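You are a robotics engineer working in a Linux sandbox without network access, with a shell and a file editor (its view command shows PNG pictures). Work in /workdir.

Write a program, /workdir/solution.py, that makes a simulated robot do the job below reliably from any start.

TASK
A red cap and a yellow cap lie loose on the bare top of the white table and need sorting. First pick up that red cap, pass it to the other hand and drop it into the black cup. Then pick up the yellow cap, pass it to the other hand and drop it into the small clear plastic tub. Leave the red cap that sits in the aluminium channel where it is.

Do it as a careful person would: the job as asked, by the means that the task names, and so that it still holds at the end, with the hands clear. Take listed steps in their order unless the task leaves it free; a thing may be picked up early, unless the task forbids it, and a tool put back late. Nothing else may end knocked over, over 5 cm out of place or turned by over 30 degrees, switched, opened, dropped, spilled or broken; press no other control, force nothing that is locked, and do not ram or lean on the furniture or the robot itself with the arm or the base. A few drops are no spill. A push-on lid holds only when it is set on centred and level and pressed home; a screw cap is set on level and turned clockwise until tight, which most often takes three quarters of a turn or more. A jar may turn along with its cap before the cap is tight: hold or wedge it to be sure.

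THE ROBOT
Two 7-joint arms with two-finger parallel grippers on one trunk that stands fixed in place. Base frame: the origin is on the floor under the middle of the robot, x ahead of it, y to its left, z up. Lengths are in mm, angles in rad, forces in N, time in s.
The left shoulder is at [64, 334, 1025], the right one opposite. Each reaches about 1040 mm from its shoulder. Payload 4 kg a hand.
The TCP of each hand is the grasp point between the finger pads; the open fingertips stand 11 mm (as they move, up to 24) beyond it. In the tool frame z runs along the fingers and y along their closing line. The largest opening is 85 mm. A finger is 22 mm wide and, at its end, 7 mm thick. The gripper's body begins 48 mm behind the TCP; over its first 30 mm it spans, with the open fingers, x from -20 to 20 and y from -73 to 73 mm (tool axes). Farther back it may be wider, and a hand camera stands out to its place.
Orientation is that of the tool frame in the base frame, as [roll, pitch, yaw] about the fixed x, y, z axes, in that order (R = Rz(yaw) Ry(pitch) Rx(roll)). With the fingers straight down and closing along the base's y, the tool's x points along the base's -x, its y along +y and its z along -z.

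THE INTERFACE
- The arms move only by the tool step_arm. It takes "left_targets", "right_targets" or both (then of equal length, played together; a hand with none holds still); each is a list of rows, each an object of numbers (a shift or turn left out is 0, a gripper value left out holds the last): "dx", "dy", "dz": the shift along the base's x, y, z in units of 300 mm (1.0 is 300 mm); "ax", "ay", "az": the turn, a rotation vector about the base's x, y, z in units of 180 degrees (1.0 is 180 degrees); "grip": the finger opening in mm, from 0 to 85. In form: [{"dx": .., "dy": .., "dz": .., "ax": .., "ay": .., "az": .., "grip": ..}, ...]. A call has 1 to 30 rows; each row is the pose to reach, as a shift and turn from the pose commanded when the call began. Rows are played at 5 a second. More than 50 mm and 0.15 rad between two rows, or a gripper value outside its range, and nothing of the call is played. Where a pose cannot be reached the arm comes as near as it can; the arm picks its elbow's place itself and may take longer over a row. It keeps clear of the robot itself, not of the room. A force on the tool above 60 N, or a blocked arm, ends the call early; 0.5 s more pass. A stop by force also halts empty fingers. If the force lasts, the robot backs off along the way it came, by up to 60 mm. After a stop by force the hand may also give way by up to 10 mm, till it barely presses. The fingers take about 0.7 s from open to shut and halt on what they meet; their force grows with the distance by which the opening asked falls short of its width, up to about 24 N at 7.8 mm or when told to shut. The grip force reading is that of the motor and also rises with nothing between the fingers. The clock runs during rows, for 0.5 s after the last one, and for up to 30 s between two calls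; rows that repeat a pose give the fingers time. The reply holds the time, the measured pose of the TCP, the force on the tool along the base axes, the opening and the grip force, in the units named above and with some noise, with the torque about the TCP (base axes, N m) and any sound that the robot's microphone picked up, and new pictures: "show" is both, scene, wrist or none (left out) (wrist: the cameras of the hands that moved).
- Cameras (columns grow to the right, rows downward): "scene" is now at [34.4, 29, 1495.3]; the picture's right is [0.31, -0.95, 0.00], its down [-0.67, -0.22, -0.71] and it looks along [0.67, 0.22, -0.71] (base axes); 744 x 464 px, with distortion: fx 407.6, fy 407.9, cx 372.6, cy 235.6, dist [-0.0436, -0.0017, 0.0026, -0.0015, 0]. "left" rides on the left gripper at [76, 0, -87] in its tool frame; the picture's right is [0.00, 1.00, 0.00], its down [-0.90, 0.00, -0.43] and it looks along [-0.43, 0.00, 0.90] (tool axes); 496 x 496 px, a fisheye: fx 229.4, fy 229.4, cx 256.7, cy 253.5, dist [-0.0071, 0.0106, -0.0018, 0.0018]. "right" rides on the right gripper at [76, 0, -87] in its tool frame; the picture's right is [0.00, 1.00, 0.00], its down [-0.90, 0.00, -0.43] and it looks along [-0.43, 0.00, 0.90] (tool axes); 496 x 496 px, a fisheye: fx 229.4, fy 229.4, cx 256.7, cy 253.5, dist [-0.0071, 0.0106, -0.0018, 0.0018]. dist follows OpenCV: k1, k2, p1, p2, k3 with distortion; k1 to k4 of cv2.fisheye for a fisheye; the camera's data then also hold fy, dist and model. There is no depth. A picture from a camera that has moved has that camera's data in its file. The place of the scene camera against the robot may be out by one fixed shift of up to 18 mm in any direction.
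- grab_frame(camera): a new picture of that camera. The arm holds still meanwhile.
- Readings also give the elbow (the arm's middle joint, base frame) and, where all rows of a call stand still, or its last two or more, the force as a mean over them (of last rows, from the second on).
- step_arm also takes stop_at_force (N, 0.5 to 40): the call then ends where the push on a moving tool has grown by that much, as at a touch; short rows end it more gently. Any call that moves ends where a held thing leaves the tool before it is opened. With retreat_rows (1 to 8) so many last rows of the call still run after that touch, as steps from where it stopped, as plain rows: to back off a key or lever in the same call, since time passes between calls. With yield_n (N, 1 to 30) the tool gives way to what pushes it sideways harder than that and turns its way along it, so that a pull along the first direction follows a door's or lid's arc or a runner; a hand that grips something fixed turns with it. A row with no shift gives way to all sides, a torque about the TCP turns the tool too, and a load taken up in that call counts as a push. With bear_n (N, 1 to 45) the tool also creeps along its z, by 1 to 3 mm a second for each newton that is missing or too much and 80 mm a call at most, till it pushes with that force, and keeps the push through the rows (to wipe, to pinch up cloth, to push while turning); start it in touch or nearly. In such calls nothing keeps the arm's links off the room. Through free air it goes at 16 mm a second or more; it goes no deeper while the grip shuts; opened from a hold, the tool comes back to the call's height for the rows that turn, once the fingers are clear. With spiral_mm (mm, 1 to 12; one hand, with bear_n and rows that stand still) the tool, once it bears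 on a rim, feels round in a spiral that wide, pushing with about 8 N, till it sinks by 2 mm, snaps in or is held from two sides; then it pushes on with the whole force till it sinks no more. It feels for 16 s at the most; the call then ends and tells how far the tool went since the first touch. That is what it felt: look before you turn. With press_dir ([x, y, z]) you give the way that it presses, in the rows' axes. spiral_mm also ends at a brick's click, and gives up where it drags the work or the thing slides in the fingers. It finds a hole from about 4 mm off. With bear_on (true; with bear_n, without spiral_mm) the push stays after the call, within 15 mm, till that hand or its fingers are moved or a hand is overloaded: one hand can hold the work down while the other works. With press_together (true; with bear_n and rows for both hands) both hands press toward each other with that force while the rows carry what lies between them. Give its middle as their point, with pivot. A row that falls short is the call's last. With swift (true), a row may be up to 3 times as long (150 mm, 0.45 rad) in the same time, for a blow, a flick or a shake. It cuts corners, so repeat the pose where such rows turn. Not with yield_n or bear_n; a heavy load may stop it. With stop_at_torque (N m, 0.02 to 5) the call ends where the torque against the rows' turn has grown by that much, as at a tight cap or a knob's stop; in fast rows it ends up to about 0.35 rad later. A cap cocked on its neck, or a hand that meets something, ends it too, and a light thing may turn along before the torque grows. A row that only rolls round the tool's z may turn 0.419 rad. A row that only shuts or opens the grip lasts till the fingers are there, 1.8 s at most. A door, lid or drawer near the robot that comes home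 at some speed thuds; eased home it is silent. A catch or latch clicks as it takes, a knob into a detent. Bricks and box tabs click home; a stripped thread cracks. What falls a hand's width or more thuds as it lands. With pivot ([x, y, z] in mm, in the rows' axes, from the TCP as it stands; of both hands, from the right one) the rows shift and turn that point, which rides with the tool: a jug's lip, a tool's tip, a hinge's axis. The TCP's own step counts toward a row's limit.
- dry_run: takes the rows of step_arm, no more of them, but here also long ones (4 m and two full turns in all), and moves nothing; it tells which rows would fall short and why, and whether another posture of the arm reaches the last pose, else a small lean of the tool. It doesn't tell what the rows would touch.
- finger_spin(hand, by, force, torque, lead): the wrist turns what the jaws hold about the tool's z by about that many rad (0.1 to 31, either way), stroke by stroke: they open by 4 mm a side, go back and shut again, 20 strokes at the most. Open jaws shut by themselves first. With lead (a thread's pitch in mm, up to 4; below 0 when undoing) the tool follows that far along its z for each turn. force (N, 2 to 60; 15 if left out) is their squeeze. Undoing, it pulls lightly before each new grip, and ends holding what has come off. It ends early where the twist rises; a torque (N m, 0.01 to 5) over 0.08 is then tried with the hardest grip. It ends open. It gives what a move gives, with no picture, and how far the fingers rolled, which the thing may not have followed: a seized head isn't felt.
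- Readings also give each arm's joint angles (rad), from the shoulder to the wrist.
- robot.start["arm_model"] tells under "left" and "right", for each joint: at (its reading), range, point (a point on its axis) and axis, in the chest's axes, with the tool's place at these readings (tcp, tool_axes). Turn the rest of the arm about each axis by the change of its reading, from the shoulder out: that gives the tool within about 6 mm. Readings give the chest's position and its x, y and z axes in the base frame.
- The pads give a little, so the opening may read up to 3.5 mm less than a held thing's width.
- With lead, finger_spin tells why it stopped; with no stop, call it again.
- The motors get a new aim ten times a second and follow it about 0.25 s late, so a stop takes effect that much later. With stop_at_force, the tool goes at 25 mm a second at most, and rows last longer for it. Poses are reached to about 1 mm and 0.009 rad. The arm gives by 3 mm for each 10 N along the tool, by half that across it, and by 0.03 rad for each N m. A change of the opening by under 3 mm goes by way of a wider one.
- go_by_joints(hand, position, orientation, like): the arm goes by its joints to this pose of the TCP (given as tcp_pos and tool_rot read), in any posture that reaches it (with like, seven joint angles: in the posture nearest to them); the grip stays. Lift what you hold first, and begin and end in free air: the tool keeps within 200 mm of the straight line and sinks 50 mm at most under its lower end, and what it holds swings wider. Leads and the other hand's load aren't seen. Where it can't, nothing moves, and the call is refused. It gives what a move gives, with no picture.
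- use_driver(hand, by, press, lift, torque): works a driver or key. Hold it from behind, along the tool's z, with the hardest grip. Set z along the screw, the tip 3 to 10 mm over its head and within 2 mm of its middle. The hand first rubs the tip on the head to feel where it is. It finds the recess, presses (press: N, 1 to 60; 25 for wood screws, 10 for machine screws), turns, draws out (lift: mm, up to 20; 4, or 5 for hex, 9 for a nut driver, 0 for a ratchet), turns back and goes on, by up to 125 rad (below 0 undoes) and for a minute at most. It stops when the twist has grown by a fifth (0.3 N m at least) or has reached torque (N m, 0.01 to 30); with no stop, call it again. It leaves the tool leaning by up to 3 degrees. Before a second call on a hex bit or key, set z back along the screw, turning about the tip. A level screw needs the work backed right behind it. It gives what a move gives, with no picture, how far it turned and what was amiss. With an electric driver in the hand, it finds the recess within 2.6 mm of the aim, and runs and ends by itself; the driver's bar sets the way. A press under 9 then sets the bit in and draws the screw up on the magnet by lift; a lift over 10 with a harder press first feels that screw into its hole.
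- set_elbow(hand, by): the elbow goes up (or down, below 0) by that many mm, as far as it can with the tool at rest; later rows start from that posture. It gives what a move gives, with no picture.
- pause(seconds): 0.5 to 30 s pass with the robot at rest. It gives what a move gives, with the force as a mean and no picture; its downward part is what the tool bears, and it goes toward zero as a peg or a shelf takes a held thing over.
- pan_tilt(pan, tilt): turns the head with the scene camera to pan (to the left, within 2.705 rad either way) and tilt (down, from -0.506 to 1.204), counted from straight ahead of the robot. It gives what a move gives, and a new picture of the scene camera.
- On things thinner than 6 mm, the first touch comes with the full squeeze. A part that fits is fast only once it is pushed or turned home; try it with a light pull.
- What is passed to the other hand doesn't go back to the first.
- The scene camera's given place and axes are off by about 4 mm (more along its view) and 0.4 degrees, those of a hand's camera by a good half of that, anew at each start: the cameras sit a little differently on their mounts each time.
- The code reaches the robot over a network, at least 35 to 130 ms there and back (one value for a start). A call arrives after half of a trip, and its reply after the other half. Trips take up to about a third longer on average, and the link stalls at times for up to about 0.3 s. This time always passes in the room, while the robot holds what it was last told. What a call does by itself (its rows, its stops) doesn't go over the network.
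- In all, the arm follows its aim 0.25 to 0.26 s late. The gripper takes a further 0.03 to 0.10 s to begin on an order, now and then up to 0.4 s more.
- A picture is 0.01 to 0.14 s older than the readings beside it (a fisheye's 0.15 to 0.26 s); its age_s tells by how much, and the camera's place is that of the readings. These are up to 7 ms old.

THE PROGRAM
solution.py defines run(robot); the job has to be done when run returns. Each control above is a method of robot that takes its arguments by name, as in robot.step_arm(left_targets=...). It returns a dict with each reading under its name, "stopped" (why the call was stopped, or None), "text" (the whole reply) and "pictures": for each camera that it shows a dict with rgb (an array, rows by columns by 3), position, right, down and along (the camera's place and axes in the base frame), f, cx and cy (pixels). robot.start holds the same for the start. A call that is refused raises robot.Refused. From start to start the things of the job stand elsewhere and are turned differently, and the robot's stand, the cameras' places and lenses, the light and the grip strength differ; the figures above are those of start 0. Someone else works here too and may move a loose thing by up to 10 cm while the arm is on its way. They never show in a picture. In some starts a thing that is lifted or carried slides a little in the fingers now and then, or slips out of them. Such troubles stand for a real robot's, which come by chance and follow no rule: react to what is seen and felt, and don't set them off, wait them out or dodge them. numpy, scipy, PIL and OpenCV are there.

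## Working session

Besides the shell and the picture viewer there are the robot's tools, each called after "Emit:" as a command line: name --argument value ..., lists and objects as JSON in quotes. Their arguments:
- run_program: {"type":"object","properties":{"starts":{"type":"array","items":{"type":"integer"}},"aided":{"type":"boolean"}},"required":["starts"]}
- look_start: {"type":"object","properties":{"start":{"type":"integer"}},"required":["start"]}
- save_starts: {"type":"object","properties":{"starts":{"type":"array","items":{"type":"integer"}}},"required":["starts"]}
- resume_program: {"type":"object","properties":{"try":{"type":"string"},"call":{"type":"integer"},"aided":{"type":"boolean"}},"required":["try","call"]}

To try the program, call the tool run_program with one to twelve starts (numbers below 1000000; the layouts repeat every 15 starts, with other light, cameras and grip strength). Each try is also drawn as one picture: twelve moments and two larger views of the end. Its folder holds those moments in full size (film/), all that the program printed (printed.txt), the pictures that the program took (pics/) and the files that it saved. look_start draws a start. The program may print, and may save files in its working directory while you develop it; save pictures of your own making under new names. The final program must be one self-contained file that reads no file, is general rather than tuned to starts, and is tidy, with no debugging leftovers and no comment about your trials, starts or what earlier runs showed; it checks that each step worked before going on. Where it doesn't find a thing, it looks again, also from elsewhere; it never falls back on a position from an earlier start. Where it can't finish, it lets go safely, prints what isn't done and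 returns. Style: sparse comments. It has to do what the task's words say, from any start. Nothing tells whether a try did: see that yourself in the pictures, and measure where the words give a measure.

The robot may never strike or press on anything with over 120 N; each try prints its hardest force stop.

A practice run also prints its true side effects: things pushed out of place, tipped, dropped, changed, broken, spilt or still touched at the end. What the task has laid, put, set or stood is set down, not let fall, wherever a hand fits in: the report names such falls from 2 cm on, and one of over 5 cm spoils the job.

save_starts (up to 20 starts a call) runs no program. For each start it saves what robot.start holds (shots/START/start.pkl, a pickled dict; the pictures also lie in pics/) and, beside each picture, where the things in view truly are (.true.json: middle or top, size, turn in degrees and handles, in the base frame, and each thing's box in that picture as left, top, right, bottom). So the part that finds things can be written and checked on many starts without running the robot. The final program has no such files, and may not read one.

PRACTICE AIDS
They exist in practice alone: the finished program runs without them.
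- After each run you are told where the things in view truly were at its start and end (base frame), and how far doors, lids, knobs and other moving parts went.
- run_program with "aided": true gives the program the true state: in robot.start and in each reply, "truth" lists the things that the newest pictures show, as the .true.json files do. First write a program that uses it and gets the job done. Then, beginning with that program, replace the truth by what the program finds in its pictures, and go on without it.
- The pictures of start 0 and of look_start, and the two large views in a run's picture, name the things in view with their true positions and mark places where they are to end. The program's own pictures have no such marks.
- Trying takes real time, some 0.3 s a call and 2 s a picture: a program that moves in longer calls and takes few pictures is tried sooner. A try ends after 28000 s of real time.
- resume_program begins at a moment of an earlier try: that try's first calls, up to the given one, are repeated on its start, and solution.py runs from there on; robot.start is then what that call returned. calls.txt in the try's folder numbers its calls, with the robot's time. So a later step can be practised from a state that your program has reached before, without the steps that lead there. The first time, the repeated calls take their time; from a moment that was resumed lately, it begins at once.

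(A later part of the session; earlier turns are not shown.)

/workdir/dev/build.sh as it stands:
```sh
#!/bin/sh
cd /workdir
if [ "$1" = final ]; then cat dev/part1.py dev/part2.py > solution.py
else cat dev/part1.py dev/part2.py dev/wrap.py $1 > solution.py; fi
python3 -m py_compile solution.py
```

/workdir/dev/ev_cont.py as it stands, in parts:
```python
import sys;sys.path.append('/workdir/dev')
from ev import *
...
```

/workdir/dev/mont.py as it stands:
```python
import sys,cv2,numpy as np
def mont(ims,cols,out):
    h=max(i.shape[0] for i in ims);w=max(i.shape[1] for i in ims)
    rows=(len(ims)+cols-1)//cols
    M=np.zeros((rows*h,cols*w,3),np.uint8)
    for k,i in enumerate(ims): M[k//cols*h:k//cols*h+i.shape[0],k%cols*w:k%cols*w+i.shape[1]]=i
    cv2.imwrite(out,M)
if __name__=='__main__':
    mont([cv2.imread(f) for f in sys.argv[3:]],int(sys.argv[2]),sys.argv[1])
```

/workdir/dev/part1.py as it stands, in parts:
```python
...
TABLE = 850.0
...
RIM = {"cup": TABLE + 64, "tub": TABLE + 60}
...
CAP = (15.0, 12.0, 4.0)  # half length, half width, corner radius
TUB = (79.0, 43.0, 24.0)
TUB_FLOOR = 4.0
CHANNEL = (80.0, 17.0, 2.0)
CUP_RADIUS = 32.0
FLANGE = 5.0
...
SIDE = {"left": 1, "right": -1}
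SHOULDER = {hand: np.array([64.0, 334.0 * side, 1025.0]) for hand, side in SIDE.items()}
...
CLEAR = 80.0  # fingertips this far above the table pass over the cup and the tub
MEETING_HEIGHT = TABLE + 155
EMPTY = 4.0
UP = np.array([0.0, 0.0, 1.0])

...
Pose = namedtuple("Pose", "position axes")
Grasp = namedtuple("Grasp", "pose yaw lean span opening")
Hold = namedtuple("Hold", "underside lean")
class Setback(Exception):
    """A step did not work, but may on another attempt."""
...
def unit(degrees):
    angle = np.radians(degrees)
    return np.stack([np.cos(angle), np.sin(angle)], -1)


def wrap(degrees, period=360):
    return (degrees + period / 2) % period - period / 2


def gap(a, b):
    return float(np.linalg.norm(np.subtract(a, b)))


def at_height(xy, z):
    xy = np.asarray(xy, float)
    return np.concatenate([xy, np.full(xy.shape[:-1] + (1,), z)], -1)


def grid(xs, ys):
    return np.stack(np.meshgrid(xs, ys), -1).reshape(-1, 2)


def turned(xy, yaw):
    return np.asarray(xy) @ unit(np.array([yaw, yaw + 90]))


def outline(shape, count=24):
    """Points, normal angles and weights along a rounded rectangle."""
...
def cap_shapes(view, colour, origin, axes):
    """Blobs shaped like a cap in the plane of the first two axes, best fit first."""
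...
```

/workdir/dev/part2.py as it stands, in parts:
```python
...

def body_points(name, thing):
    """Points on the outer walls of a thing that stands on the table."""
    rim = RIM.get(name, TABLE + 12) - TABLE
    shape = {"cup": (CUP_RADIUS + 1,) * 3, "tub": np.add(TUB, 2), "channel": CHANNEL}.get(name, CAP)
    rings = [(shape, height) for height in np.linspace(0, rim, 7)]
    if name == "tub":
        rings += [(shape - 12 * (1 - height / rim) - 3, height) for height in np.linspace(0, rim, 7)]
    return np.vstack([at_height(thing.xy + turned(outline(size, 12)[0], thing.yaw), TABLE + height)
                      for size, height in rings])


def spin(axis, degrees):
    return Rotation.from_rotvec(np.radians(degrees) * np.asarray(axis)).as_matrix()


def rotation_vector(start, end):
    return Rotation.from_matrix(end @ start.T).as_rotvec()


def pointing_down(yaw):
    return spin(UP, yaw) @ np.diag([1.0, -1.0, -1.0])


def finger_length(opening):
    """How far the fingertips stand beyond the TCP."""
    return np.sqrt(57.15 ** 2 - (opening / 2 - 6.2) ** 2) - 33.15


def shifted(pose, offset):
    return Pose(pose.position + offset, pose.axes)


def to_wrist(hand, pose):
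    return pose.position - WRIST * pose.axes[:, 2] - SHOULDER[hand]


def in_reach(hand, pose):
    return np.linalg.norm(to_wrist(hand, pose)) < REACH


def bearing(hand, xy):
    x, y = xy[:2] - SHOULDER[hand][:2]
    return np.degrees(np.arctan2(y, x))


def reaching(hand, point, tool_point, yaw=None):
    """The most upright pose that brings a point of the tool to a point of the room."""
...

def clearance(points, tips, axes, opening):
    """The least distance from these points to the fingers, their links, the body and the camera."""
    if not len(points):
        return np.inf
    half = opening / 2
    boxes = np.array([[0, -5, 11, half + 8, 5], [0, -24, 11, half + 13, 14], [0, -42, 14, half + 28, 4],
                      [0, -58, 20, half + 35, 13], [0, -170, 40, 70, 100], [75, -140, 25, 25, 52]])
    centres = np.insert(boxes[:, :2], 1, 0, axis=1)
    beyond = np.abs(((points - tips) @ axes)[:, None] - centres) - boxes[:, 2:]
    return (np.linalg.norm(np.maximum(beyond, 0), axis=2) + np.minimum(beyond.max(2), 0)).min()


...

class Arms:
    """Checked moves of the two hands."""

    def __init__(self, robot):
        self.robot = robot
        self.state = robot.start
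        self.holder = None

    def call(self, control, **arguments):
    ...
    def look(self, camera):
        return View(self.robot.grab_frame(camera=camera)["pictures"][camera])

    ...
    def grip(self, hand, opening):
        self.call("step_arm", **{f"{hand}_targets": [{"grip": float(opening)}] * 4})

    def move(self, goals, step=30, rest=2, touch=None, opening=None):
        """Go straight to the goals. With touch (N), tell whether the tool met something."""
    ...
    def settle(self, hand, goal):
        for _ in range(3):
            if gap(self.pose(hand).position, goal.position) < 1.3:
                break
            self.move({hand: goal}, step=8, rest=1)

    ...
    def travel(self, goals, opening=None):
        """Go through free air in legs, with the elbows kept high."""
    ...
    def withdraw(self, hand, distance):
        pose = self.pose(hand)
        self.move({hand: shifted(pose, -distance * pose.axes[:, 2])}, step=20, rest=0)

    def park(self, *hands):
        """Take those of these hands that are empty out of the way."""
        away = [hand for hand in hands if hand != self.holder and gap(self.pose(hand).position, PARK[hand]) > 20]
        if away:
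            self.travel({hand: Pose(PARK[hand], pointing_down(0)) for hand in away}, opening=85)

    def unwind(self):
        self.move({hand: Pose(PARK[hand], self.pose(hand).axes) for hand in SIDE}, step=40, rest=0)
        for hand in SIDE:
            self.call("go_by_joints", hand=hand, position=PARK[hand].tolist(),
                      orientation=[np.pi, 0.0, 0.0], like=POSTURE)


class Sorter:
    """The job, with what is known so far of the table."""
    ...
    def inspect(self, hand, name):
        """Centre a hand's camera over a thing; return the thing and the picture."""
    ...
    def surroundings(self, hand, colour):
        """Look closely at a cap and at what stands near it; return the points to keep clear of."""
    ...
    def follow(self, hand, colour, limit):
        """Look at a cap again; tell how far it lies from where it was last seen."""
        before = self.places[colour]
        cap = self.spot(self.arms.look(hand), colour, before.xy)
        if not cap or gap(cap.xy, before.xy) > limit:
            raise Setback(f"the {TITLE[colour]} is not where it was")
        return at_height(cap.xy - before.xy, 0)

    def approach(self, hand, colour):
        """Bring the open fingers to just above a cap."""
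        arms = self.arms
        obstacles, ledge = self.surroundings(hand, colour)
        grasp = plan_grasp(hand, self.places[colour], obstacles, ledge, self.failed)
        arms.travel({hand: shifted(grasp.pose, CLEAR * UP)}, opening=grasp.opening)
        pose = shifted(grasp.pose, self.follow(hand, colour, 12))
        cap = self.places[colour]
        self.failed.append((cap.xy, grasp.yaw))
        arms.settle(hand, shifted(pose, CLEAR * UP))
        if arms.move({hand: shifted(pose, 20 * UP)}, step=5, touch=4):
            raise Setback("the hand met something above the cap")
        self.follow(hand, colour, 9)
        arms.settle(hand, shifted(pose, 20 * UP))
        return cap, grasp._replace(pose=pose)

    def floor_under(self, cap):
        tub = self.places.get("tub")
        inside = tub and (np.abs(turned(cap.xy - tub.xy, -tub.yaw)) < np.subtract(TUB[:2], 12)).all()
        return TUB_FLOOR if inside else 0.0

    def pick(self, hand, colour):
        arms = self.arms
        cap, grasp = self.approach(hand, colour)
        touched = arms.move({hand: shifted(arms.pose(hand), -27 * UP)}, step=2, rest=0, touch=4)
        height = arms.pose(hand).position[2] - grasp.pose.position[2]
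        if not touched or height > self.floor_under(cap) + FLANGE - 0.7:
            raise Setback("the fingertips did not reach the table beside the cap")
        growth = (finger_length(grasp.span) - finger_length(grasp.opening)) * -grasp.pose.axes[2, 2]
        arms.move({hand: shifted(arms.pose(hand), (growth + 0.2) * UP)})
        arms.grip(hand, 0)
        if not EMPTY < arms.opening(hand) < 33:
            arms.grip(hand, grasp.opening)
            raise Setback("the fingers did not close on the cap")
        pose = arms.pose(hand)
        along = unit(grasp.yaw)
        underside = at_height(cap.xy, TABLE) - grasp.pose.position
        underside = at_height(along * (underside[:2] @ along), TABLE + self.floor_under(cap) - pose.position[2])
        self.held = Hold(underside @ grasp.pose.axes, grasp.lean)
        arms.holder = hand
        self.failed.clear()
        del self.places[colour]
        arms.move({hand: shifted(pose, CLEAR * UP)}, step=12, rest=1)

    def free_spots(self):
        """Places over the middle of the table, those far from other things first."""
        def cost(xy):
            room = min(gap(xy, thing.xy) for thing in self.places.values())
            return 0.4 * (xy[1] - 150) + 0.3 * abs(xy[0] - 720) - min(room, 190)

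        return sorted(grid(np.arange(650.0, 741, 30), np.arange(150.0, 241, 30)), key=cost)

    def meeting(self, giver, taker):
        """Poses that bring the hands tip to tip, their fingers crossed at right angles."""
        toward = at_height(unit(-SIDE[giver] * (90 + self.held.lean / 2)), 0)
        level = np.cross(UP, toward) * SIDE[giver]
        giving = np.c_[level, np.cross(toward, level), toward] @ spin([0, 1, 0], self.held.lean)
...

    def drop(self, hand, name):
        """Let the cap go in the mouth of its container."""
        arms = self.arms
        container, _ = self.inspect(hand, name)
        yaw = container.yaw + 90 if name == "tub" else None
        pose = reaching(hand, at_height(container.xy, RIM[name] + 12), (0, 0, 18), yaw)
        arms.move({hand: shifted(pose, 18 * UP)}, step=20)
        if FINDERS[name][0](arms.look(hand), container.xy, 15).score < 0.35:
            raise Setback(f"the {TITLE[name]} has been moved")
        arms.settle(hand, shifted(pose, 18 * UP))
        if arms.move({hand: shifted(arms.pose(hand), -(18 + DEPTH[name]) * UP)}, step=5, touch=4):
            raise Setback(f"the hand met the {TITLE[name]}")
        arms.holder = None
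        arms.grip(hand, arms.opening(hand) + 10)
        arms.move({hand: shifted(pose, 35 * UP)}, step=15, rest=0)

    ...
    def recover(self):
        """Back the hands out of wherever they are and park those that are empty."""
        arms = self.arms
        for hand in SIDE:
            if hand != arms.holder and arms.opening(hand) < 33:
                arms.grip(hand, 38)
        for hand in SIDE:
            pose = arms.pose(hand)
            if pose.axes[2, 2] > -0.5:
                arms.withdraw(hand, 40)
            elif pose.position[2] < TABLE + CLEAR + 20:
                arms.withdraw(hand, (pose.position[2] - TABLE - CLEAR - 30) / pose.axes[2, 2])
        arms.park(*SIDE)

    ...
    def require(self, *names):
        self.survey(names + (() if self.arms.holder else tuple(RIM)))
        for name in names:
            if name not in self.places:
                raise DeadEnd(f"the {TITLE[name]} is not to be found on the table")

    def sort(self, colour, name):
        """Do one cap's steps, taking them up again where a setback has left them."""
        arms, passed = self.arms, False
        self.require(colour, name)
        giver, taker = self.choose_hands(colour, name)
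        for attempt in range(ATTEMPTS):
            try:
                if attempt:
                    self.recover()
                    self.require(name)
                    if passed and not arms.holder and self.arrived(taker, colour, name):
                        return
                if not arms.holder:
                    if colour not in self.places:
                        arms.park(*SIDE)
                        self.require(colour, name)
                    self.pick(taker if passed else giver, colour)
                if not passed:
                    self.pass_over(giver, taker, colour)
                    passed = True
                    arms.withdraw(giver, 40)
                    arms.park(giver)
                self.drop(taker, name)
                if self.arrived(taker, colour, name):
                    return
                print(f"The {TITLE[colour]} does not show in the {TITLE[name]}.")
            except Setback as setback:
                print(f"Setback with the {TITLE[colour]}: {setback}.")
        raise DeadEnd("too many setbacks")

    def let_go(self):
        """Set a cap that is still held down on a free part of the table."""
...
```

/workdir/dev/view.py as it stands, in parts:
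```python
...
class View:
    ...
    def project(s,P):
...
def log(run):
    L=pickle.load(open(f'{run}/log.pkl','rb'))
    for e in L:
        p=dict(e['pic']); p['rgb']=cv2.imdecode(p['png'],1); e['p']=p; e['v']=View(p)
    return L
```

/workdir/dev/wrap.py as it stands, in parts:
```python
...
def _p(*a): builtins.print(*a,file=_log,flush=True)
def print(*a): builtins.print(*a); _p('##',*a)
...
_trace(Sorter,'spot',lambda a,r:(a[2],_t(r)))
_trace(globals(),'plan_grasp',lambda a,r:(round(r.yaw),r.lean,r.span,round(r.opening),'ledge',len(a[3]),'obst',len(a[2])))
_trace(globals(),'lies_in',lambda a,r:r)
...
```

View /tmp/a.png

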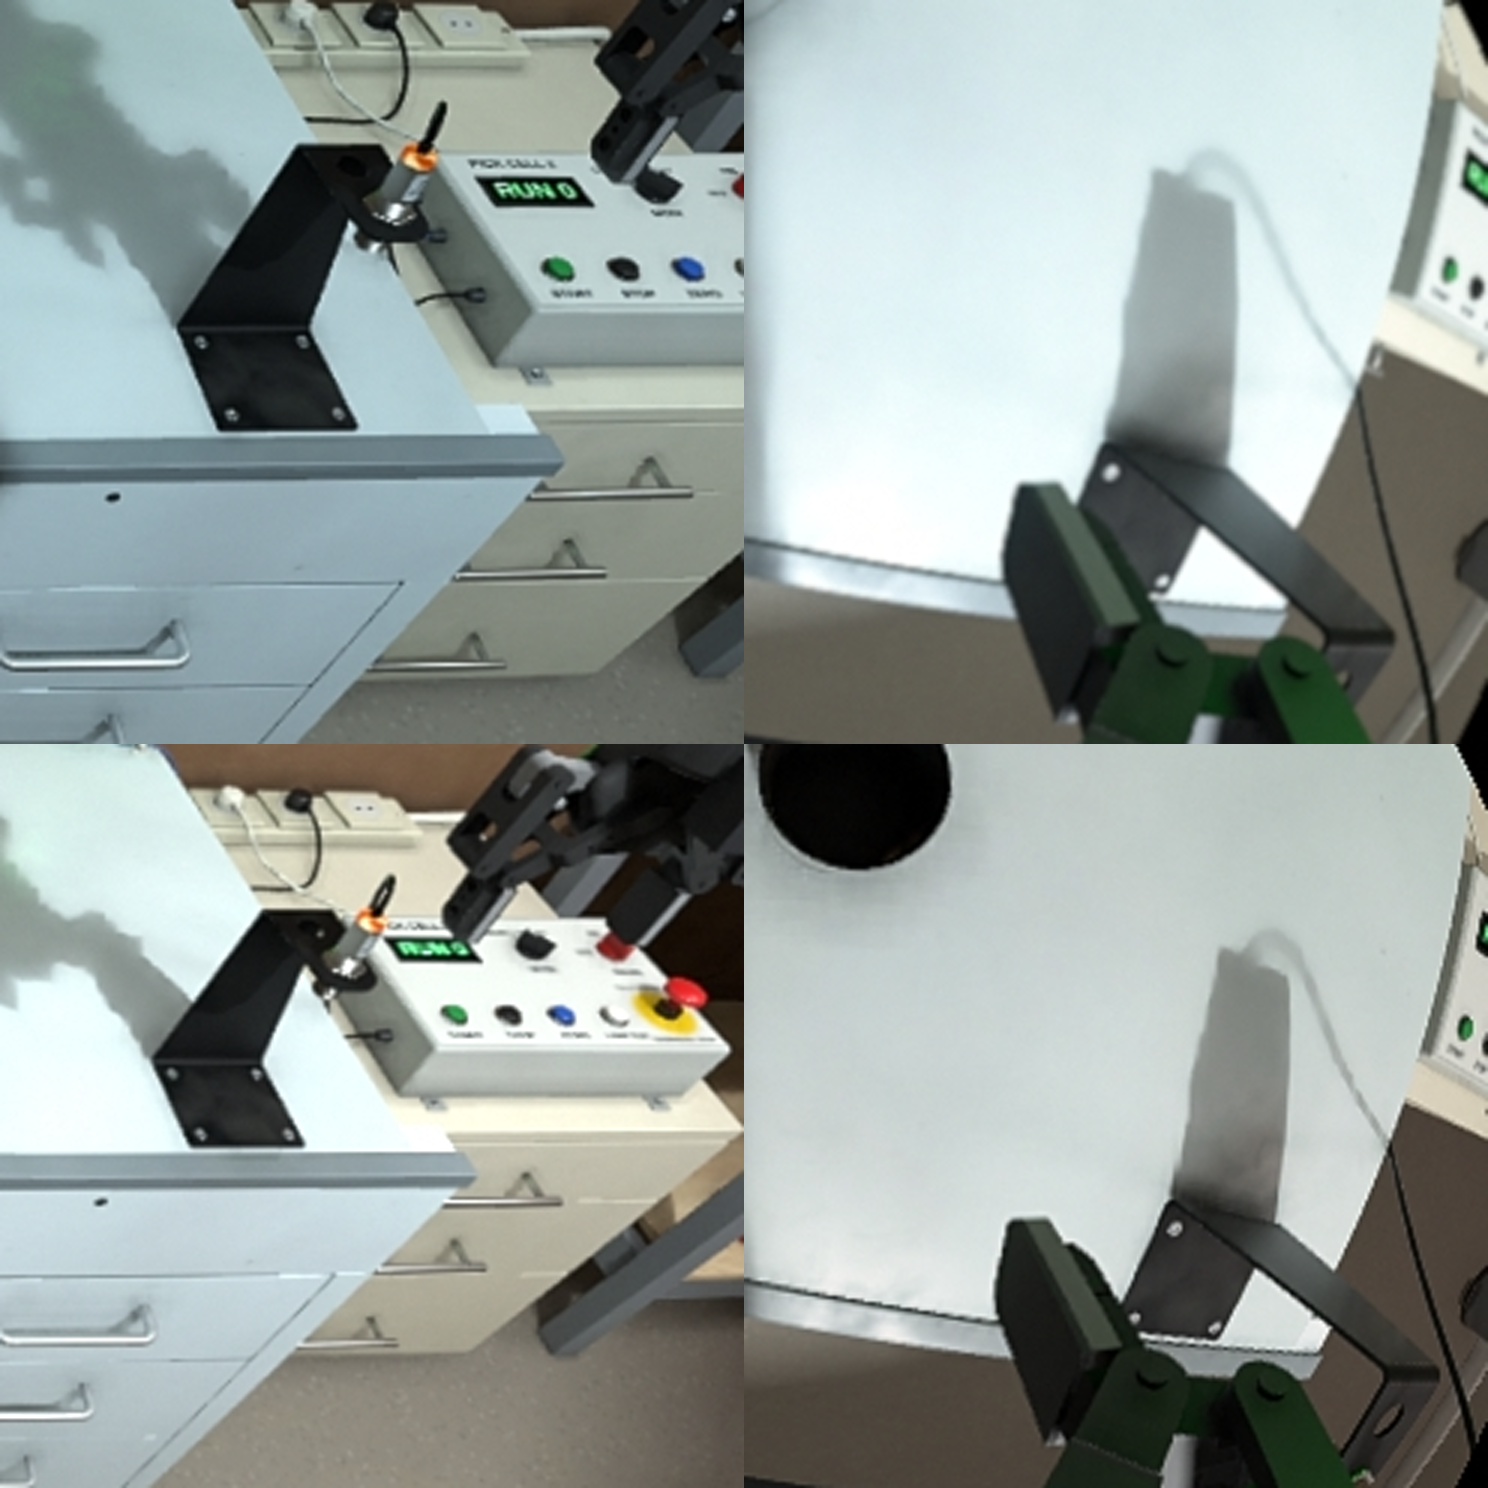

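```bash
cd /workdir && python3 - <<'E'
s=open('dev/part2.py').read()
def rep(a,b,new):
    global s
    i=s.index(a); j=s.index(b,i); s=s[:i]+new+s[j:]
def sub(a,b):
    global s
    assert a in s,a
    s=s.replace(a,b)
rep("def body_points(","def spin(",'''def body_points(name, thing):
    """Points on the walls of a thing that stands on the table."""
    heights = np.linspace(0, RIM.get(name, TABLE + 12) - TABLE, 7)
    if name == "tub":
        rings = [(np.subtract(TUB, 3 + 0.15 * (heights[-1] - height)), height) for height in heights]
        rings.append((np.add(TUB, 2), heights[-1]))
    else:
        shape = {"cup": (CUP_RADIUS + 1,) * 3, "channel": CHANNEL}.get(name, CAP)
        rings = [(shape, height) for height in heights]
    return np.vstack([at_height(thing.xy + turned(outline(shape, 12)[0], thing.yaw), TABLE + height)
                      for shape, height in rings])


def outside_tub(tub, xy):
    """How far places lie outside the tub's rim; below 0 inside it."""
    return (np.abs(turned(xy - tub.xy, -tub.yaw)) - TUB[:2]).max(-1)


''')
sub('''def to_wrist(''','''def raised(pose, height):
    """A downward pose, drawn back along the fingers until it is this much higher."""
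    return shifted(pose, height * pose.axes[:, 2] / pose.axes[2, 2])


def to_wrist(''')
rep("def clearance(","class Arms:",'''def clearances(points, tips, axes, opening):
    """The least distance from these points to each part of the hand, from the pads back to the camera."""
    half = opening / 2
    centres = np.array([[0, 0, -5], [0, 0, -24], [0, 0, -42], [0, 0, -58], [0, 0, -170], [75, 0, -140]])
    sizes = np.array([[11, half + 8, 5], [11, half + 13, 14], [14, half + 28, 4],
                      [20, half + 35, 13], [40, 70, 100], [25, 25, 52]])
    beyond = np.abs(((points - tips) @ axes)[:, None] - centres) - sizes
    distances = np.linalg.norm(np.maximum(beyond, 0), axis=2) + np.minimum(beyond.max(2), 0)
    return distances.min(0, initial=np.inf)


def plan_grasp(hand, cap, floor, obstacles, ledge, failed):
    """The plainest grasp across the cap's flange that leaves room round the hand."""
    heading = bearing(hand, cap.xy)
    options = []
    for quarter, skew, lean, margin in product(range(4), range(-36, 46, 9), range(-20, 56, 4), (18, 11)):
        yaw = cap.yaw + 90 * quarter + skew
        twist = abs(wrap(yaw - heading))
        span, other = (30, 24) if quarter % 2 else (24, 30)
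        opening = min(np.abs(unit(skew)) @ [span, other], 35) + margin
        axes = pointing_down(yaw) @ spin([0, 1, 0], lean)
        ahead = np.sign(lean) * np.clip(abs(lean) / 3 - 5, 0, 7)
        tips = at_height(cap.xy + ahead * unit(yaw), floor + 11 * abs(np.sin(np.radians(lean))))
        pose = Pose(tips - finger_length(opening) * axes[:, 2], axes)
        if twist < 115 and in_reach(hand, pose) and in_reach(hand, raised(pose, 60)):
            again = sum(gap(xy, cap.xy) < 15 and abs(wrap(yaw - old, 180)) < 15 for xy, old in failed)
            cost = abs(lean) + 1.5 * abs(skew) + twist / 8 + 10 * (span < other) + 18 - margin + 50 * again
            options.append((cost, tips, Grasp(pose, yaw, lean, span, opening)))
    if not options:
        raise Setback(f"the {hand} hand cannot reach the cap")
    best, least = None, np.inf
    for cost, tips, grasp in sorted(options, key=lambda option: option[0]):
        if cost > least:
            break
        for points, wanted, weight in ((obstacles, 8, 4), (ledge, 2, 6)):
            room = clearances(points, tips, grasp.pose.axes, grasp.opening)
            cost += weight * (np.maximum(wanted - room, 0) + np.maximum(-room, 0)).sum()
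        if cost < least:
            best, least = grasp, cost
    return best


''')
rep("    def approach(","    def drop(",'''    def floor_under(self, cap):
        return TABLE + TUB_FLOOR * ("tub" in self.places and outside_tub(self.places["tub"], cap.xy) < -12)

    def approach(self, hand, colour):
        """Bring the open fingers to just above a cap."""
        arms = self.arms
        obstacles, ledge = self.surroundings(hand, colour)
        cap = self.places[colour]
        grasp = plan_grasp(hand, cap, self.floor_under(cap), obstacles, ledge, self.failed)
        arms.travel({hand: raised(grasp.pose, CLEAR)}, opening=grasp.opening)
        pose = shifted(grasp.pose, self.follow(hand, colour, 12))
        cap = self.places[colour]
        self.failed.append((cap.xy, grasp.yaw))
        if arms.move({hand: raised(pose, 20)}, step=5, touch=4):
            raise Setback("the hand met something above the cap")
        self.follow(hand, colour, 9)
        arms.settle(hand, raised(pose, 20))
        return cap, grasp._replace(pose=pose)

    def pick(self, hand, colour):
        """Feel for the table beside a cap, then close the fingertips on its flange and lift it."""
        arms = self.arms
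        cap, grasp = self.approach(hand, colour)
        touched = arms.move({hand: raised(arms.pose(hand), -29)}, step=2, rest=0, touch=4)
        if not touched or arms.pose(hand).position[2] - grasp.pose.position[2] > FLANGE - 0.7:
            raise Setback("the fingertips did not reach the table beside the cap")
        growth = finger_length(grasp.span) - finger_length(grasp.opening)
        arms.move({hand: shifted(arms.pose(hand), (0.2 - growth * grasp.pose.axes[2, 2]) * UP)})
        arms.grip(hand, 0)
        if not EMPTY < arms.opening(hand) < WIDEST:
            raise Setback("the fingers did not close on the cap")
        pose = arms.pose(hand)
        underside = (at_height(cap.xy, self.floor_under(cap)) - pose.position) @ pose.axes
        self.held = Hold(underside * [1, 0, 1], grasp.lean)
        arms.holder = hand
        self.failed.clear()
        del self.places[colour]
        arms.move({hand: raised(pose, CLEAR)}, step=12, rest=1)

    def free_spots(self, *ends):
        """Places over the middle of the table: first those with room, whose ways to the ends pass by the tub."""
        def cost(xy):
            room = min([gap(xy, thing.xy) for thing in self.places.values()] + [160])
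            total = 0.4 * xy[1] + 0.2 * abs(xy[0] - 710) - room
            for end in ends if "tub" in self.places else ():
                total += 3 * np.maximum(50 - outside_tub(self.places["tub"], np.linspace(xy, end, 15)), 0).mean()
            return total

        return sorted(grid(np.arange(650.0, 741, 30), np.arange(80.0, 261, 30)), key=cost)

    def meeting(self, giver, taker, name):
        """Poses that set the hands tip to tip, a little apart, with their fingers crossed at right angles."""
        toward = at_height(unit(-SIDE[giver] * (90 + self.held.lean / 2)), 0)
        level = np.cross(UP, toward) * SIDE[giver]
        giving = np.c_[level, np.cross(toward, level), toward] @ spin([0, 1, 0], self.held.lean)
        taking = np.c_[UP, np.cross(UP, toward), -toward]
        ends = [self.arms.pose(giver).position[:2]] + [self.places[name].xy] * (name != "tub")
        for xy in self.free_spots(*ends):
            centre = at_height(xy, MEETING_HEIGHT)
            poses = {giver: Pose(centre - giving @ self.held.underside, giving),
                     taker: Pose(centre + finger_length(27) * toward, taking)}
            poses["left"] = shifted(poses["left"], -45 * SIDE[giver] * toward)
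            if all(in_reach(hand, pose) for hand, pose in poses.items()):
                return poses
        raise Setback("the hands cannot meet")

    def pass_over(self, giver, taker, colour, name):
        """The left hand closes the gap, so that the right wrist stays clear of what stands on its side."""
        arms = self.arms
        poses = self.meeting(giver, taker, name)
        arms.travel(poses, opening=54)
        for depth in (11, 15):
            giving, taking = arms.pose(giver), arms.pose(taker)
            _, across, along = taking.axes.T
            centre = giving.position + giving.axes @ self.held.underside
            shapes = cap_shapes(arms.look(taker), colour, centre + FLANGE / 2 * along, taking.axes)
            offset = next((shape.xy[1] for shape in shapes if np.linalg.norm(shape.xy) < 20), 0.0)
            centre += (offset - np.clip(offset, -2.5, 2.5)) * across
            way = centre - (finger_length(27) + 10) * along - taking.position
            facing = shifted(arms.pose("left"), SIDE[taker] * way)
            arms.move({"left": facing}, step=12)
            arms.settle("left", facing)
            arms.move({"left": shifted(arms.pose("left"), SIDE[taker] * (10 + depth) * along)}, step=4, touch=6)
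            arms.grip(taker, 0)
            if EMPTY < arms.opening(taker) < WIDEST:
                break
            arms.grip(taker, 54)
            arms.move({"left": poses["left"]}, step=12)
        else:
            raise Setback("the other hand did not get hold of the cap")
        arms.holder = taker
        arms.grip(giver, 52)

''')
sub("self.pass_over(giver, taker, colour)","self.pass_over(giver, taker, colour, name)")
sub('''arms.withdraw(giver, 40)''','''arms.withdraw("left", 45)''')
sub('''            if pose.axes[2, 2] > -0.5:
                arms.withdraw(hand, 40)
            elif pose.position[2] < TABLE + CLEAR + 20:
                arms.withdraw(hand, (pose.position[2] - TABLE - CLEAR - 30) / pose.axes[2, 2])
''','''            if pose.axes[2, 2] < -0.5 and pose.position[2] < TABLE + CLEAR + 20:
                arms.move({hand: raised(pose, TABLE + CLEAR + 30 - pose.position[2])}, step=15, rest=0)
        if gap(arms.pose("left").position, arms.pose("right").position) < 80:
            arms.withdraw("left", 45)
''')
open('dev/part2.py','w').write(s)
s=open('dev/part1.py').read()
sub("EMPTY = 4.0\n","EMPTY, WIDEST = 4.0, 37.0  # openings between which the fingers hold a cap\n")
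open('dev/part1.py','w').write(s)
s=open('dev/wrap.py').read()
sub("len(a[3]),'obst',len(a[2])","len(a[4]),'skew',round(wrap(r.yaw-a[1].yaw,90)),'room',clearances(a[3],r.pose.position+finger_length(r.opening)*r.pose.axes[:,2],r.pose.axes,r.opening).clip(None,99).round().astype(int).tolist()")
open('dev/wrap.py','w').write(s)
E
cat > dev/stress.py <<'E'
MODE='wall'
def _run(robot):
    S=Sorter(robot); A=S.arms; A.unwind()
    rng=np.random.default_rng(int(abs(robot.start['pictures']['scene']['position'][0]*1000+robot.start['left_contact_force'][0]*100)))
    ok=bad=0
    for cycle in range(8):
        colour=('red','yellow')[cycle%2] if MODE!='wall' else 'red'
        try: S.require(colour,'tub')
        except DeadEnd as e: print('cycle',cycle,e); break
        xy=S.places[colour].xy
        hand=min(SIDE,key=lambda h:gap(SHOULDER[h][:2],xy)+rng.normal(0,60))
        if MODE=='far': hand=max(SIDE,key=lambda h:gap(SHOULDER[h][:2],xy))
        _p('   > FAULT cycle',cycle,hand,colour,xy.round(),'tub',round(outside_tub(S.places['tub'],xy)))
        for attempt in range(4):
            try:
                if attempt: S.recover(); S.require(colour,'tub')
                S.pick(hand,colour)
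                if MODE=='far' or cycle%3==1:
                    other=[h for h in SIDE if h!=hand][0]
                    S.pass_over(hand,other,colour,'tub'); A.withdraw('left',45); A.park(hand); hand=other
                break
            except Setback as e: print('cycle',cycle,e)
        if not A.holder: print('cycle',cycle,'FAILED'); break
        try:
            if MODE=='wall':
                tub,_=S.inspect(hand,'tub')
                for _ in range(200):
                    t=tub.xy+rng.uniform(-130,130,2)
                    if 20<outside_tub(tub,t)<26 and t[0]>590 and all(gap(t,p.xy)>70 for n,p in S.places.items() if n!='tub'): break
                loc=turned(t-tub.xy,-tub.yaw); k=np.argmax(np.abs(loc)-TUB[:2]); n=turned(np.eye(2)[k]*np.sign(loc[k]),tub.yaw)
                # set down well clear of the wall at a random yaw, then push it to the wall with closed fingers
                pose=reaching(hand,at_height(t+n*45,TABLE+CLEAR),(0,0,24),rng.uniform(0,180))
                A.travel({hand:pose}); A.move({hand:shifted(pose,-(CLEAR-12)*UP)},step=15); A.holder=None; A.grip(hand,A.opening(hand)+10); A.move({hand:pose},step=20)
                ang=np.degrees(np.arctan2(n[1],n[0])); h=bearing(hand,t); yaw=h+wrap(ang-h,180); sg=np.sign(-unit(yaw)@n)
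                ax=pointing_down(yaw)@spin([0,1,0],20*sg); p0=Pose(at_height(t+n*90,TABLE+7)-24*ax[:,2],ax)
                if not in_reach(hand,p0): ax=pointing_down(yaw); p0=Pose(at_height(t+n*90,TABLE+3)-24*ax[:,2],ax)
                A.travel({hand:shifted(p0,CLEAR*UP)},opening=0.01); A.move({hand:p0},step=15)
                A.move({hand:shifted(p0,at_height(-n*rng.uniform(68,88),0))},step=8); A.move({hand:p0},step=20); A.move({hand:shifted(p0,CLEAR*UP)})
            else:
                other=[h for h in SIDE if h!=hand][0]
                for _ in range(500):
                    t=np.array([rng.uniform(620,820),rng.uniform(-150,330)])
                    if outside_tub(S.places['tub'],t)>30 and all(gap(t,p.xy)>70 for n,p in S.places.items() if n!='tub') and (MODE!='far' or 830<max(gap(t,SHOULDER[h][:2]) for h in SIDE)<930): break
                if MODE=='far':
                    A.travel({hand:reaching(hand,at_height(t,TABLE+CLEAR),(0,0,24),rng.uniform(0,180))}); A.move({hand:shifted(A.pose(hand),-(CLEAR-22)*UP)},step=15)
                else:
                    pose=reaching(hand,at_height(t,TABLE+rng.uniform(90,150)),(0,0,24),rng.uniform(0,180))
                    A.travel({hand:Pose(pose.position,spin([1,0,0],-SIDE[hand]*rng.uniform(0,60))@pose.axes)})
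                A.holder=None; A.grip(hand,50)
            _p('   > FAULT put',t.round())
        except Setback as e: print('harness',e)
        if A.holder: S.let_go()
        S.recover()
E
cat > dev/sum.py <<'E'
import sys,re,glob
for r in sys.argv[1:]:
    L=open(r+'/log.txt').read().split('\n')
    o=[]
    for l in L:
        if l.startswith('##') or 'Traceback' in l: o.append(l[:110])
        m=re.match(r"\s+> (plan_grasp|in hand|lies_in|FAULT)(.*)",l)
        if m: o.append(('\n   ' if 'cycle' in l else m[1][:4] if m[1]!='FAULT' else '')+m[2].replace('np.float64','').replace("'","").replace(', ',' ').replace('ledge 0 ',''))
        m=re.match(r"\d+ \S+ \S*(pick|pass_over)/grip  (\w) \S+ \S+ (\S+)\] F (\[.*?\]) w (\S+)",l)
        if m and float(m[5])<38: o.append(f"{m[2]} w{m[5]}"+(f" F{m[4]}" if m[1]!='pick' else f" z{m[3]}"))
    print(r[5:],'|',' | '.join(o))
E
dev/build.sh dev/stress.py
```

```text
(no output)
```

Emit:
run_program --starts '[1,5,6]'

```text
start 1: the program crashed; ended at 148 s after 72 calls; force stops 0; side effects: none; picture: runs/010_start1/film.png
truly, at the start (base frame, mm): red plastic cap middle [759.0, 205.0, 855.0], turned -2.0 degrees; sorting cup middle [873.0, -267.0, 882.0], turned 131.0 degrees; yellow plastic cap middle [653.0, 310.0, 855.0], turned -95.0 degrees; spare parts box middle [641.0, -92.0, 880.0], turned -35.0 degrees
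truly, at the end (base frame, mm): red plastic cap middle [817.0, -50.0, 865.0], turned -115.0 degrees; sorting cup middle [873.0, -267.0, 882.0], turned 131.0 degrees; yellow plastic cap middle [653.0, 310.0, 855.0], turned -95.0 degrees; spare parts box middle [641.0, -92.0, 880.0], turned -35.0 degrees
truly, parts that move: pen release button slides from 0 (shut) to 2 (open) mm: -0 at the start, -0 to -0 on the way, -0 at the end; top left table drawer slides from 0 (shut) to 380 (open) mm: 0 at the start, 0 to 0 on the way, 0 at the end; vacuum regulator knob turns from -60 (shut) to 60 (open) degrees: -0 at the start, -0 to -0 on the way, -0 at the end; pump switch turns from -10 (shut) to 10 (open) degrees: -10 at the start, -10 to -10 on the way, -10 at the end
harness a hand fell short of its goal
cycle 1 the cap slipped out of the fingers
Traceback (most recent call last):
  File "solution.py", line 858, in run
    try: _run(_Proxy(robot))
         ~~~~^^^^^^^^^^^^^^^
  File "solution.py", line 876, in _run
    if attempt: S.recover(); S.require(colour,'tub')
                             ~~~~~~~~~^^^^^^^^^^^^^^
  File "solution.py", line 749, in require
    raise DeadEnd(f"the {TITLE[name]} is not to be found on the table")
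<run_path>.DeadEnd: the red cap is not to be found on the table

start 5: the program ran to its end; ended at 467 s after 248 calls; force stops 0; side effects: parts box is still touched; picture: runs/010_start5/film.png
truly, at the start (base frame, mm): red plastic cap middle [665.0, 297.0, 855.0], turned 175.0 degrees; sorting cup middle [799.0, -264.0, 882.0], turned 95.0 degrees; yellow plastic cap middle [604.0, 123.0, 855.0], turned -69.0 degrees; spare parts box middle [611.0, -69.0, 880.0], turned -122.0 degrees
truly, at the end (base frame, mm): red plastic cap middle [620.0, -137.0, 855.0], turned 111.0 degrees; sorting cup middle [799.0, -264.0, 882.0], turned 95.0 degrees; yellow plastic cap middle [604.0, 123.0, 855.0], turned -69.0 degrees; spare parts box middle [586.0, -53.0, 880.0], turned -93.0 degrees; clear tape strip middle [807.0, 12.0, 850.0], turned -90.0 degrees; blue air hose middle [979.0, -137.0, 857.0]
truly, parts that move: top left table drawer slides from 0 (shut) to 380 (open) mm: 0 at the start, 0 to 0 on the way, 0 at the end; pen release button slides from 0 (shut) to 2 (open) mm: -0 at the start, -0 to -0 on the way, -0 at the end; vacuum regulator knob turns from -60 (shut) to 60 (open) degrees: -0 at the start, -0 to -0 on the way, -0 at the end; top right table drawer slides from 0 (shut) to 380 (open) mm: 0 at the start, 0 to 0 on the way, 0 at the end
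harness the cap slipped out of the fingers
harness a hand fell short of its goal
harness a hand fell short of its goal
harness a hand fell short of its goal
harness a hand fell short of its goal
harness the cap slipped out of the fingers
cycle 7 the hand met something above the cap
cycle 7 the fingertips did not reach the table beside the cap
cycle 7 the hand met something above the cap
cycle 7 the hand met something above the cap
cycle 7 FAILED

start 6: the program ran to its end; ended at 577 s after 308 calls; force stops 0; side effects: red cap went back to the first hand; picture: runs/010_start6/film.png
truly, at the start (base frame, mm): red plastic cap middle [552.0, 411.0, 855.0], turned 34.0 degrees; sorting cup middle [762.0, -261.0, 882.0], turned 156.0 degrees; yellow plastic cap middle [689.0, 126.0, 855.0], turned 80.0 degrees; spare parts box middle [603.0, 128.0, 880.0], turned 90.0 degrees
truly, at the end (base frame, mm): red plastic cap middle [633.0, 237.0, 855.0], turned -67.0 degrees; sorting cup middle [762.0, -261.0, 882.0], turned 156.0 degrees; yellow plastic cap middle [689.0, 126.0, 855.0], turned 80.0 degrees; spare parts box middle [603.0, 128.0, 880.0], turned 90.0 degrees; sensor cable middle [670.0, -643.0, 838.0]
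truly, parts that move: top left table drawer slides from 0 (shut) to 380 (open) mm: 0 at the start, 0 to 0 on the way, 0 at the end; pen release button slides from 0 (shut) to 2 (open) mm: -0 at the start, -0 to -0 on the way, -0 at the end; top right table drawer slides from 0 (shut) to 380 (open) mm: 0 at the start, 0 to 0 on the way, 0 at the end; vacuum regulator knob turns from -60 (shut) to 60 (open) degrees: -0 at the start, -0 to -0 on the way, -0 at the end
harness a hand fell short of its goal
cycle 4 the cap slipped out of the fingers
harness a hand fell short of its goal
harness the cap slipped out of the fingers
harness the cap slipped out of the fingers
```

```bash
cd /workdir && python3 dev/sum.py runs/010_*; grep -h -B2 "fell short" runs/010_start*/log.txt | cut -c1-190 | grep -v "^--\|^##"
```

```text
010_start1 | 
    cycle 0 right red [761. 208.] tub 274 | plan (358 48 24 42 skew 0 room [99 90 76 59 34 99]) | r w24.1 z874.0 | ## harness a hand fell short of its goal | 
    cycle 1 right red [749. -23.] tub 72 | plan (425 12 30 53 skew -18 room [64 51 41 27 6 99]) | r w19.1 z881.7 | ## cycle 1 the cap slipped out of the fingers | Traceback (most recent call last):
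010_start5 | 
    cycle 0 left red [656. 309.] tub 258 | plan (357 0 24 42 skew 0 room [99 99 99 99 99 88]) | l w23.7 z874.5 | ## harness the cap slipped out of the fingers | 
    cycle 1 left red [729.  46.] tub 80 | plan (5 8 24 42 skew 0 room [64 52 42 31 11 99]) | l w24.3 z875.5 | in h [([-1.4 2.1] 88 (-1.89))] | r w30.0 F[-2, 0, 1] | ## harness a hand fell short of its goal | 
    cycle 2 left red [652.  94.] tub 76 | plan (344 0 30 48 skew 0 room [45 42 25 14 10 65]) | l w29.7 z873.7 | ## harness a hand fell short of its goal | 
    cycle 3 right red [731. -87.] tub 116 | plan (12 4 24 42 skew 0 room [96 84 75 65 43 99]) | r w24.0 z874.8 | ## harness a hand fell short of its goal | 
    cycle 4 left red [704. -20.] tub 83 | plan (307 8 30 51 skew 9 room [49 38 23 7 5 85]) | l w31.7 z874.8 | in h [([0.5 4.3] 83 (-1.46))] | r w24.1 F[0, -1, 1] | ## harness a hand fell short of its goal | 
    cycle 5 right red [700.  27.] tub 73 | plan (407 8 30 48 skew 0 room [56 44 34 22 5 99]) | r w29.8 z874.7 |  put [ 650. -135.] | 
    cycle 6 right red [ 621. -127.] tub 11 | plan (107 16 24 50 skew 18 room [8 10 10 1 17 41]) | r w24.3 z877.5 | ## harness the cap slipped out of the fingers | 
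    cycle 7 left red [ 612. -127.] tub 4 | plan (292 8 24 42 skew 0 room [9 2 -2 -12 5 58]) | ## cycle 7 the hand met something above the cap | plan (310 8 24 50 skew 18 room [9 3 -2 -12 5 59]) | ## cycle 7 the fingertips did not reach the table beside the cap | plan (292 8 24 42 skew 0 room [11 3 -1 -12 5 59]) | ## cycle 7 the hand met something above the cap | plan (274 12 24 50 skew -18 room [7 0 -3 -13 2 54]) | ## cycle 7 the hand met something above the cap | ## cycle 7 FAILED
010_start6 | 
    cycle 0 left red [577. 415.] tub 208 | plan (304 0 30 48 skew 0 room [99 99 99 99 99 99]) | l w30.2 z874.1 |  put [610. 230.] | 
    cycle 1 left red [636. 230.] tub 21 | plan (282 16 24 42 skew 0 room [17 17 16 9 19 41]) | l w23.9 z876.2 | in h [([-2.5 -4.3] 92 (-0.4))] | r w29.8 F[-2, 0, 1] |  put [619.  26.] | 
    cycle 2 left red [655.  28.] tub 22 | plan (296 -8 30 48 skew 0 room [16 16 13 2 14 78]) | l w29.8 z874.9 |  put [658. 227.] | 
    cycle 3 left red [657. 197.] tub -11 | plan (366 -12 24 46 skew 9 room [11 12 11 0 15 77]) | l w24.2 z875.8 | ## harness a hand fell short of its goal | 
    cycle 4 left red [737.  -1.] tub 75 | plan (293 8 30 48 skew 0 room [73 61 53 42 22 99]) | l w30.4 z875.5 | ## cycle 4 the cap slipped out of the fingers | plan (303 4 30 48 skew 0 room [64 55 49 40 21 99]) | l w30.0 z874.3 | in h [([0.0 -0.5] 2 (-0.73))] | r w24.2 F[2, 0, -1] | ## harness a hand fell short of its goal | 
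    cycle 5 left red [658. 274.] tub 67 | plan (374 -8 30 48 skew 0 room [45 36 20 8 14 89]) | l w30.1 z875.0 | ## harness the cap slipped out of the fingers | 
    cycle 6 left red [747. 202.] tub 80 | plan (418 0 30 48 skew 0 room [46 44 33 22 10 99]) | l w29.9 z873.8 | ## harness the cap slipped out of the fingers | 
    cycle 7 right red [671. -13.] tub 61 | plan (76 0 24 42 skew 0 room [47 40 31 20 10 28]) | r w24.1 z874.4 | in h [([0.4 0.1] 89 (-0.41))] | l w30.0 F[-1, 0, 1] |  put [622. 231.]
24 64.8 _run/move  r [750.7, -36.0, 952.7] F [1, 0, 0] w 33.5 [0.4, 1.0, 0.1, 0.5, -0.1, 1.4, -1.0] el [393, -190, 1239] 
25 66.9 _run/travel/move  r [732.5, -31.2, 942.6] F [0, 1, 0] w 0.0 [0.4, 1.2, 0.0, 0.1, -0.0, 1.7, -0.2] el [421, -176, 1181] 
58 124.9 _run/travel/move  r [641.7, 88.0, 947.5] F [0, 0, 2] w 0.2 [0.7, 1.2, 0.5, 0.2, -0.5, 1.7, -0.2] el [368, -96, 1189] 
59 127.3 _run/travel/move  r [622.1, 84.9, 937.5] F [0, 0, 0] w 0.2 [0.7, 1.2, 0.4, 0.2, -0.4, 1.8, 0.4] el [368, -91, 1185] 
83 170.2 _run/move  l [724.8, -84.0, 952.8] F [1, 0, 0] w 39.8 [0.5, 1.1, -0.5, 0.5, 0.5, 1.3, 0.6] el [397, 172, 1226] 
84 173.0 _run/travel/move  l [658.4, -42.0, 919.0] F [0, 0, 0] w 0.2 [0.5, 1.3, -0.4, 0.1, 0.4, 1.8, -0.1] el [409, 130, 1158] 
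111 218.7 _run/move  r [697.7, -32.9, 953.2] F [0, 0, 0] w 33.9 [0.5, 1.0, 0.3, 0.5, -0.3, 1.5, 0.1] el [378, -161, 1245] 
112 220.7 _run/travel/move  r [701.0, -52.0, 941.0] F [0, -1, 0] w 0.0 [0.4, 1.2, 0.3, 0.2, -0.3, 1.8, -0.4] el [417, -172, 1178] 
150 289.9 _run/move  r [704.8, 12.5, 952.9] F [0, 1, 1] w 33.8 [0.6, 1.1, 0.7, 0.5, -0.6, 1.5, -1.0] el [362, -120, 1228] 
151 292.1 _run/travel/move  r [688.2, -21.2, 934.2] F [-1, 1, 0] w 0.0 [0.5, 1.2, 0.7, 0.2, -0.6, 1.8, -0.5] el [401, -146, 1176] 
146 278.7 _run/travel/move  l [716.8, 24.1, 951.4] F [0, 0, 0] w 0.1 [0.4, 1.2, -0.6, 0.1, 0.6, 1.7, 0.8] el [422, 179, 1176] 
147 280.5 _run/travel/move  l [706.7, 33.6, 943.0] F [0, 0, 0] w 0.1 [0.4, 1.2, -0.6, 0.1, 0.5, 1.8, 0.2] el [423, 178, 1166] 
207 392.1 _run/move  r [627.1, 269.2, 949.8] F [0, 1, 0] w 33.9 [0.9, 1.0, 0.2, 0.6, -0.2, 1.1, 1.0] el [302, -57, 1236] 
208 394.3 _run/travel/move  r [527.6, 198.0, 912.2] F [0, 0, 0] w 0.0 [0.9, 1.2, 0.2, 0.2, -0.2, 1.7, 0.7] el [320, -35, 1176] 
```

```bash
cd /workdir && cat > dev/crop.py <<'E'
# crop.py run x y [indices...] : crops round a table point
import sys;sys.path.append('/workdir/dev')
from view import *
from mont import mont
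L=log(sys.argv[1]); P=np.array([float(sys.argv[2]),float(sys.argv[3]),858.]); ims=[]
for k in sys.argv[4:]:
    e=L[int(k)]; u,v=e['v'].project(P); h=40 if e['cam']=='scene' else 80
    i=cv2.getRectSubPix(e['v'].rgb[...,::-1].copy(),(2*h,2*h),(float(u),float(v))); i=cv2.resize(i,(320,320),interpolation=cv2.INTER_CUBIC)
    cv2.putText(i,f"{int(k)%len(L)} {e['cam']} {e['tag'][-22:]}",(3,14),0,0.45,(0,255,255),1); ims.append(i)
mont(ims,min(5,len(ims)),'/tmp/a.png')
E
python3 dev/crop.py runs/010_start1 817 -50 -11 -10 -9 -7 -6 -5 -4 -3 -2 -1; cp /tmp/a.png /tmp/b.png;  python3 dev/crop.py runs/010_start5 625 -135 -17 -16 -15 -14 -13 -12 -4 -3 -2 -1; python3 dev/mont.py /tmp/c.png 1 /tmp/b.png /tmp/a.png
```

```text
(no output)
```

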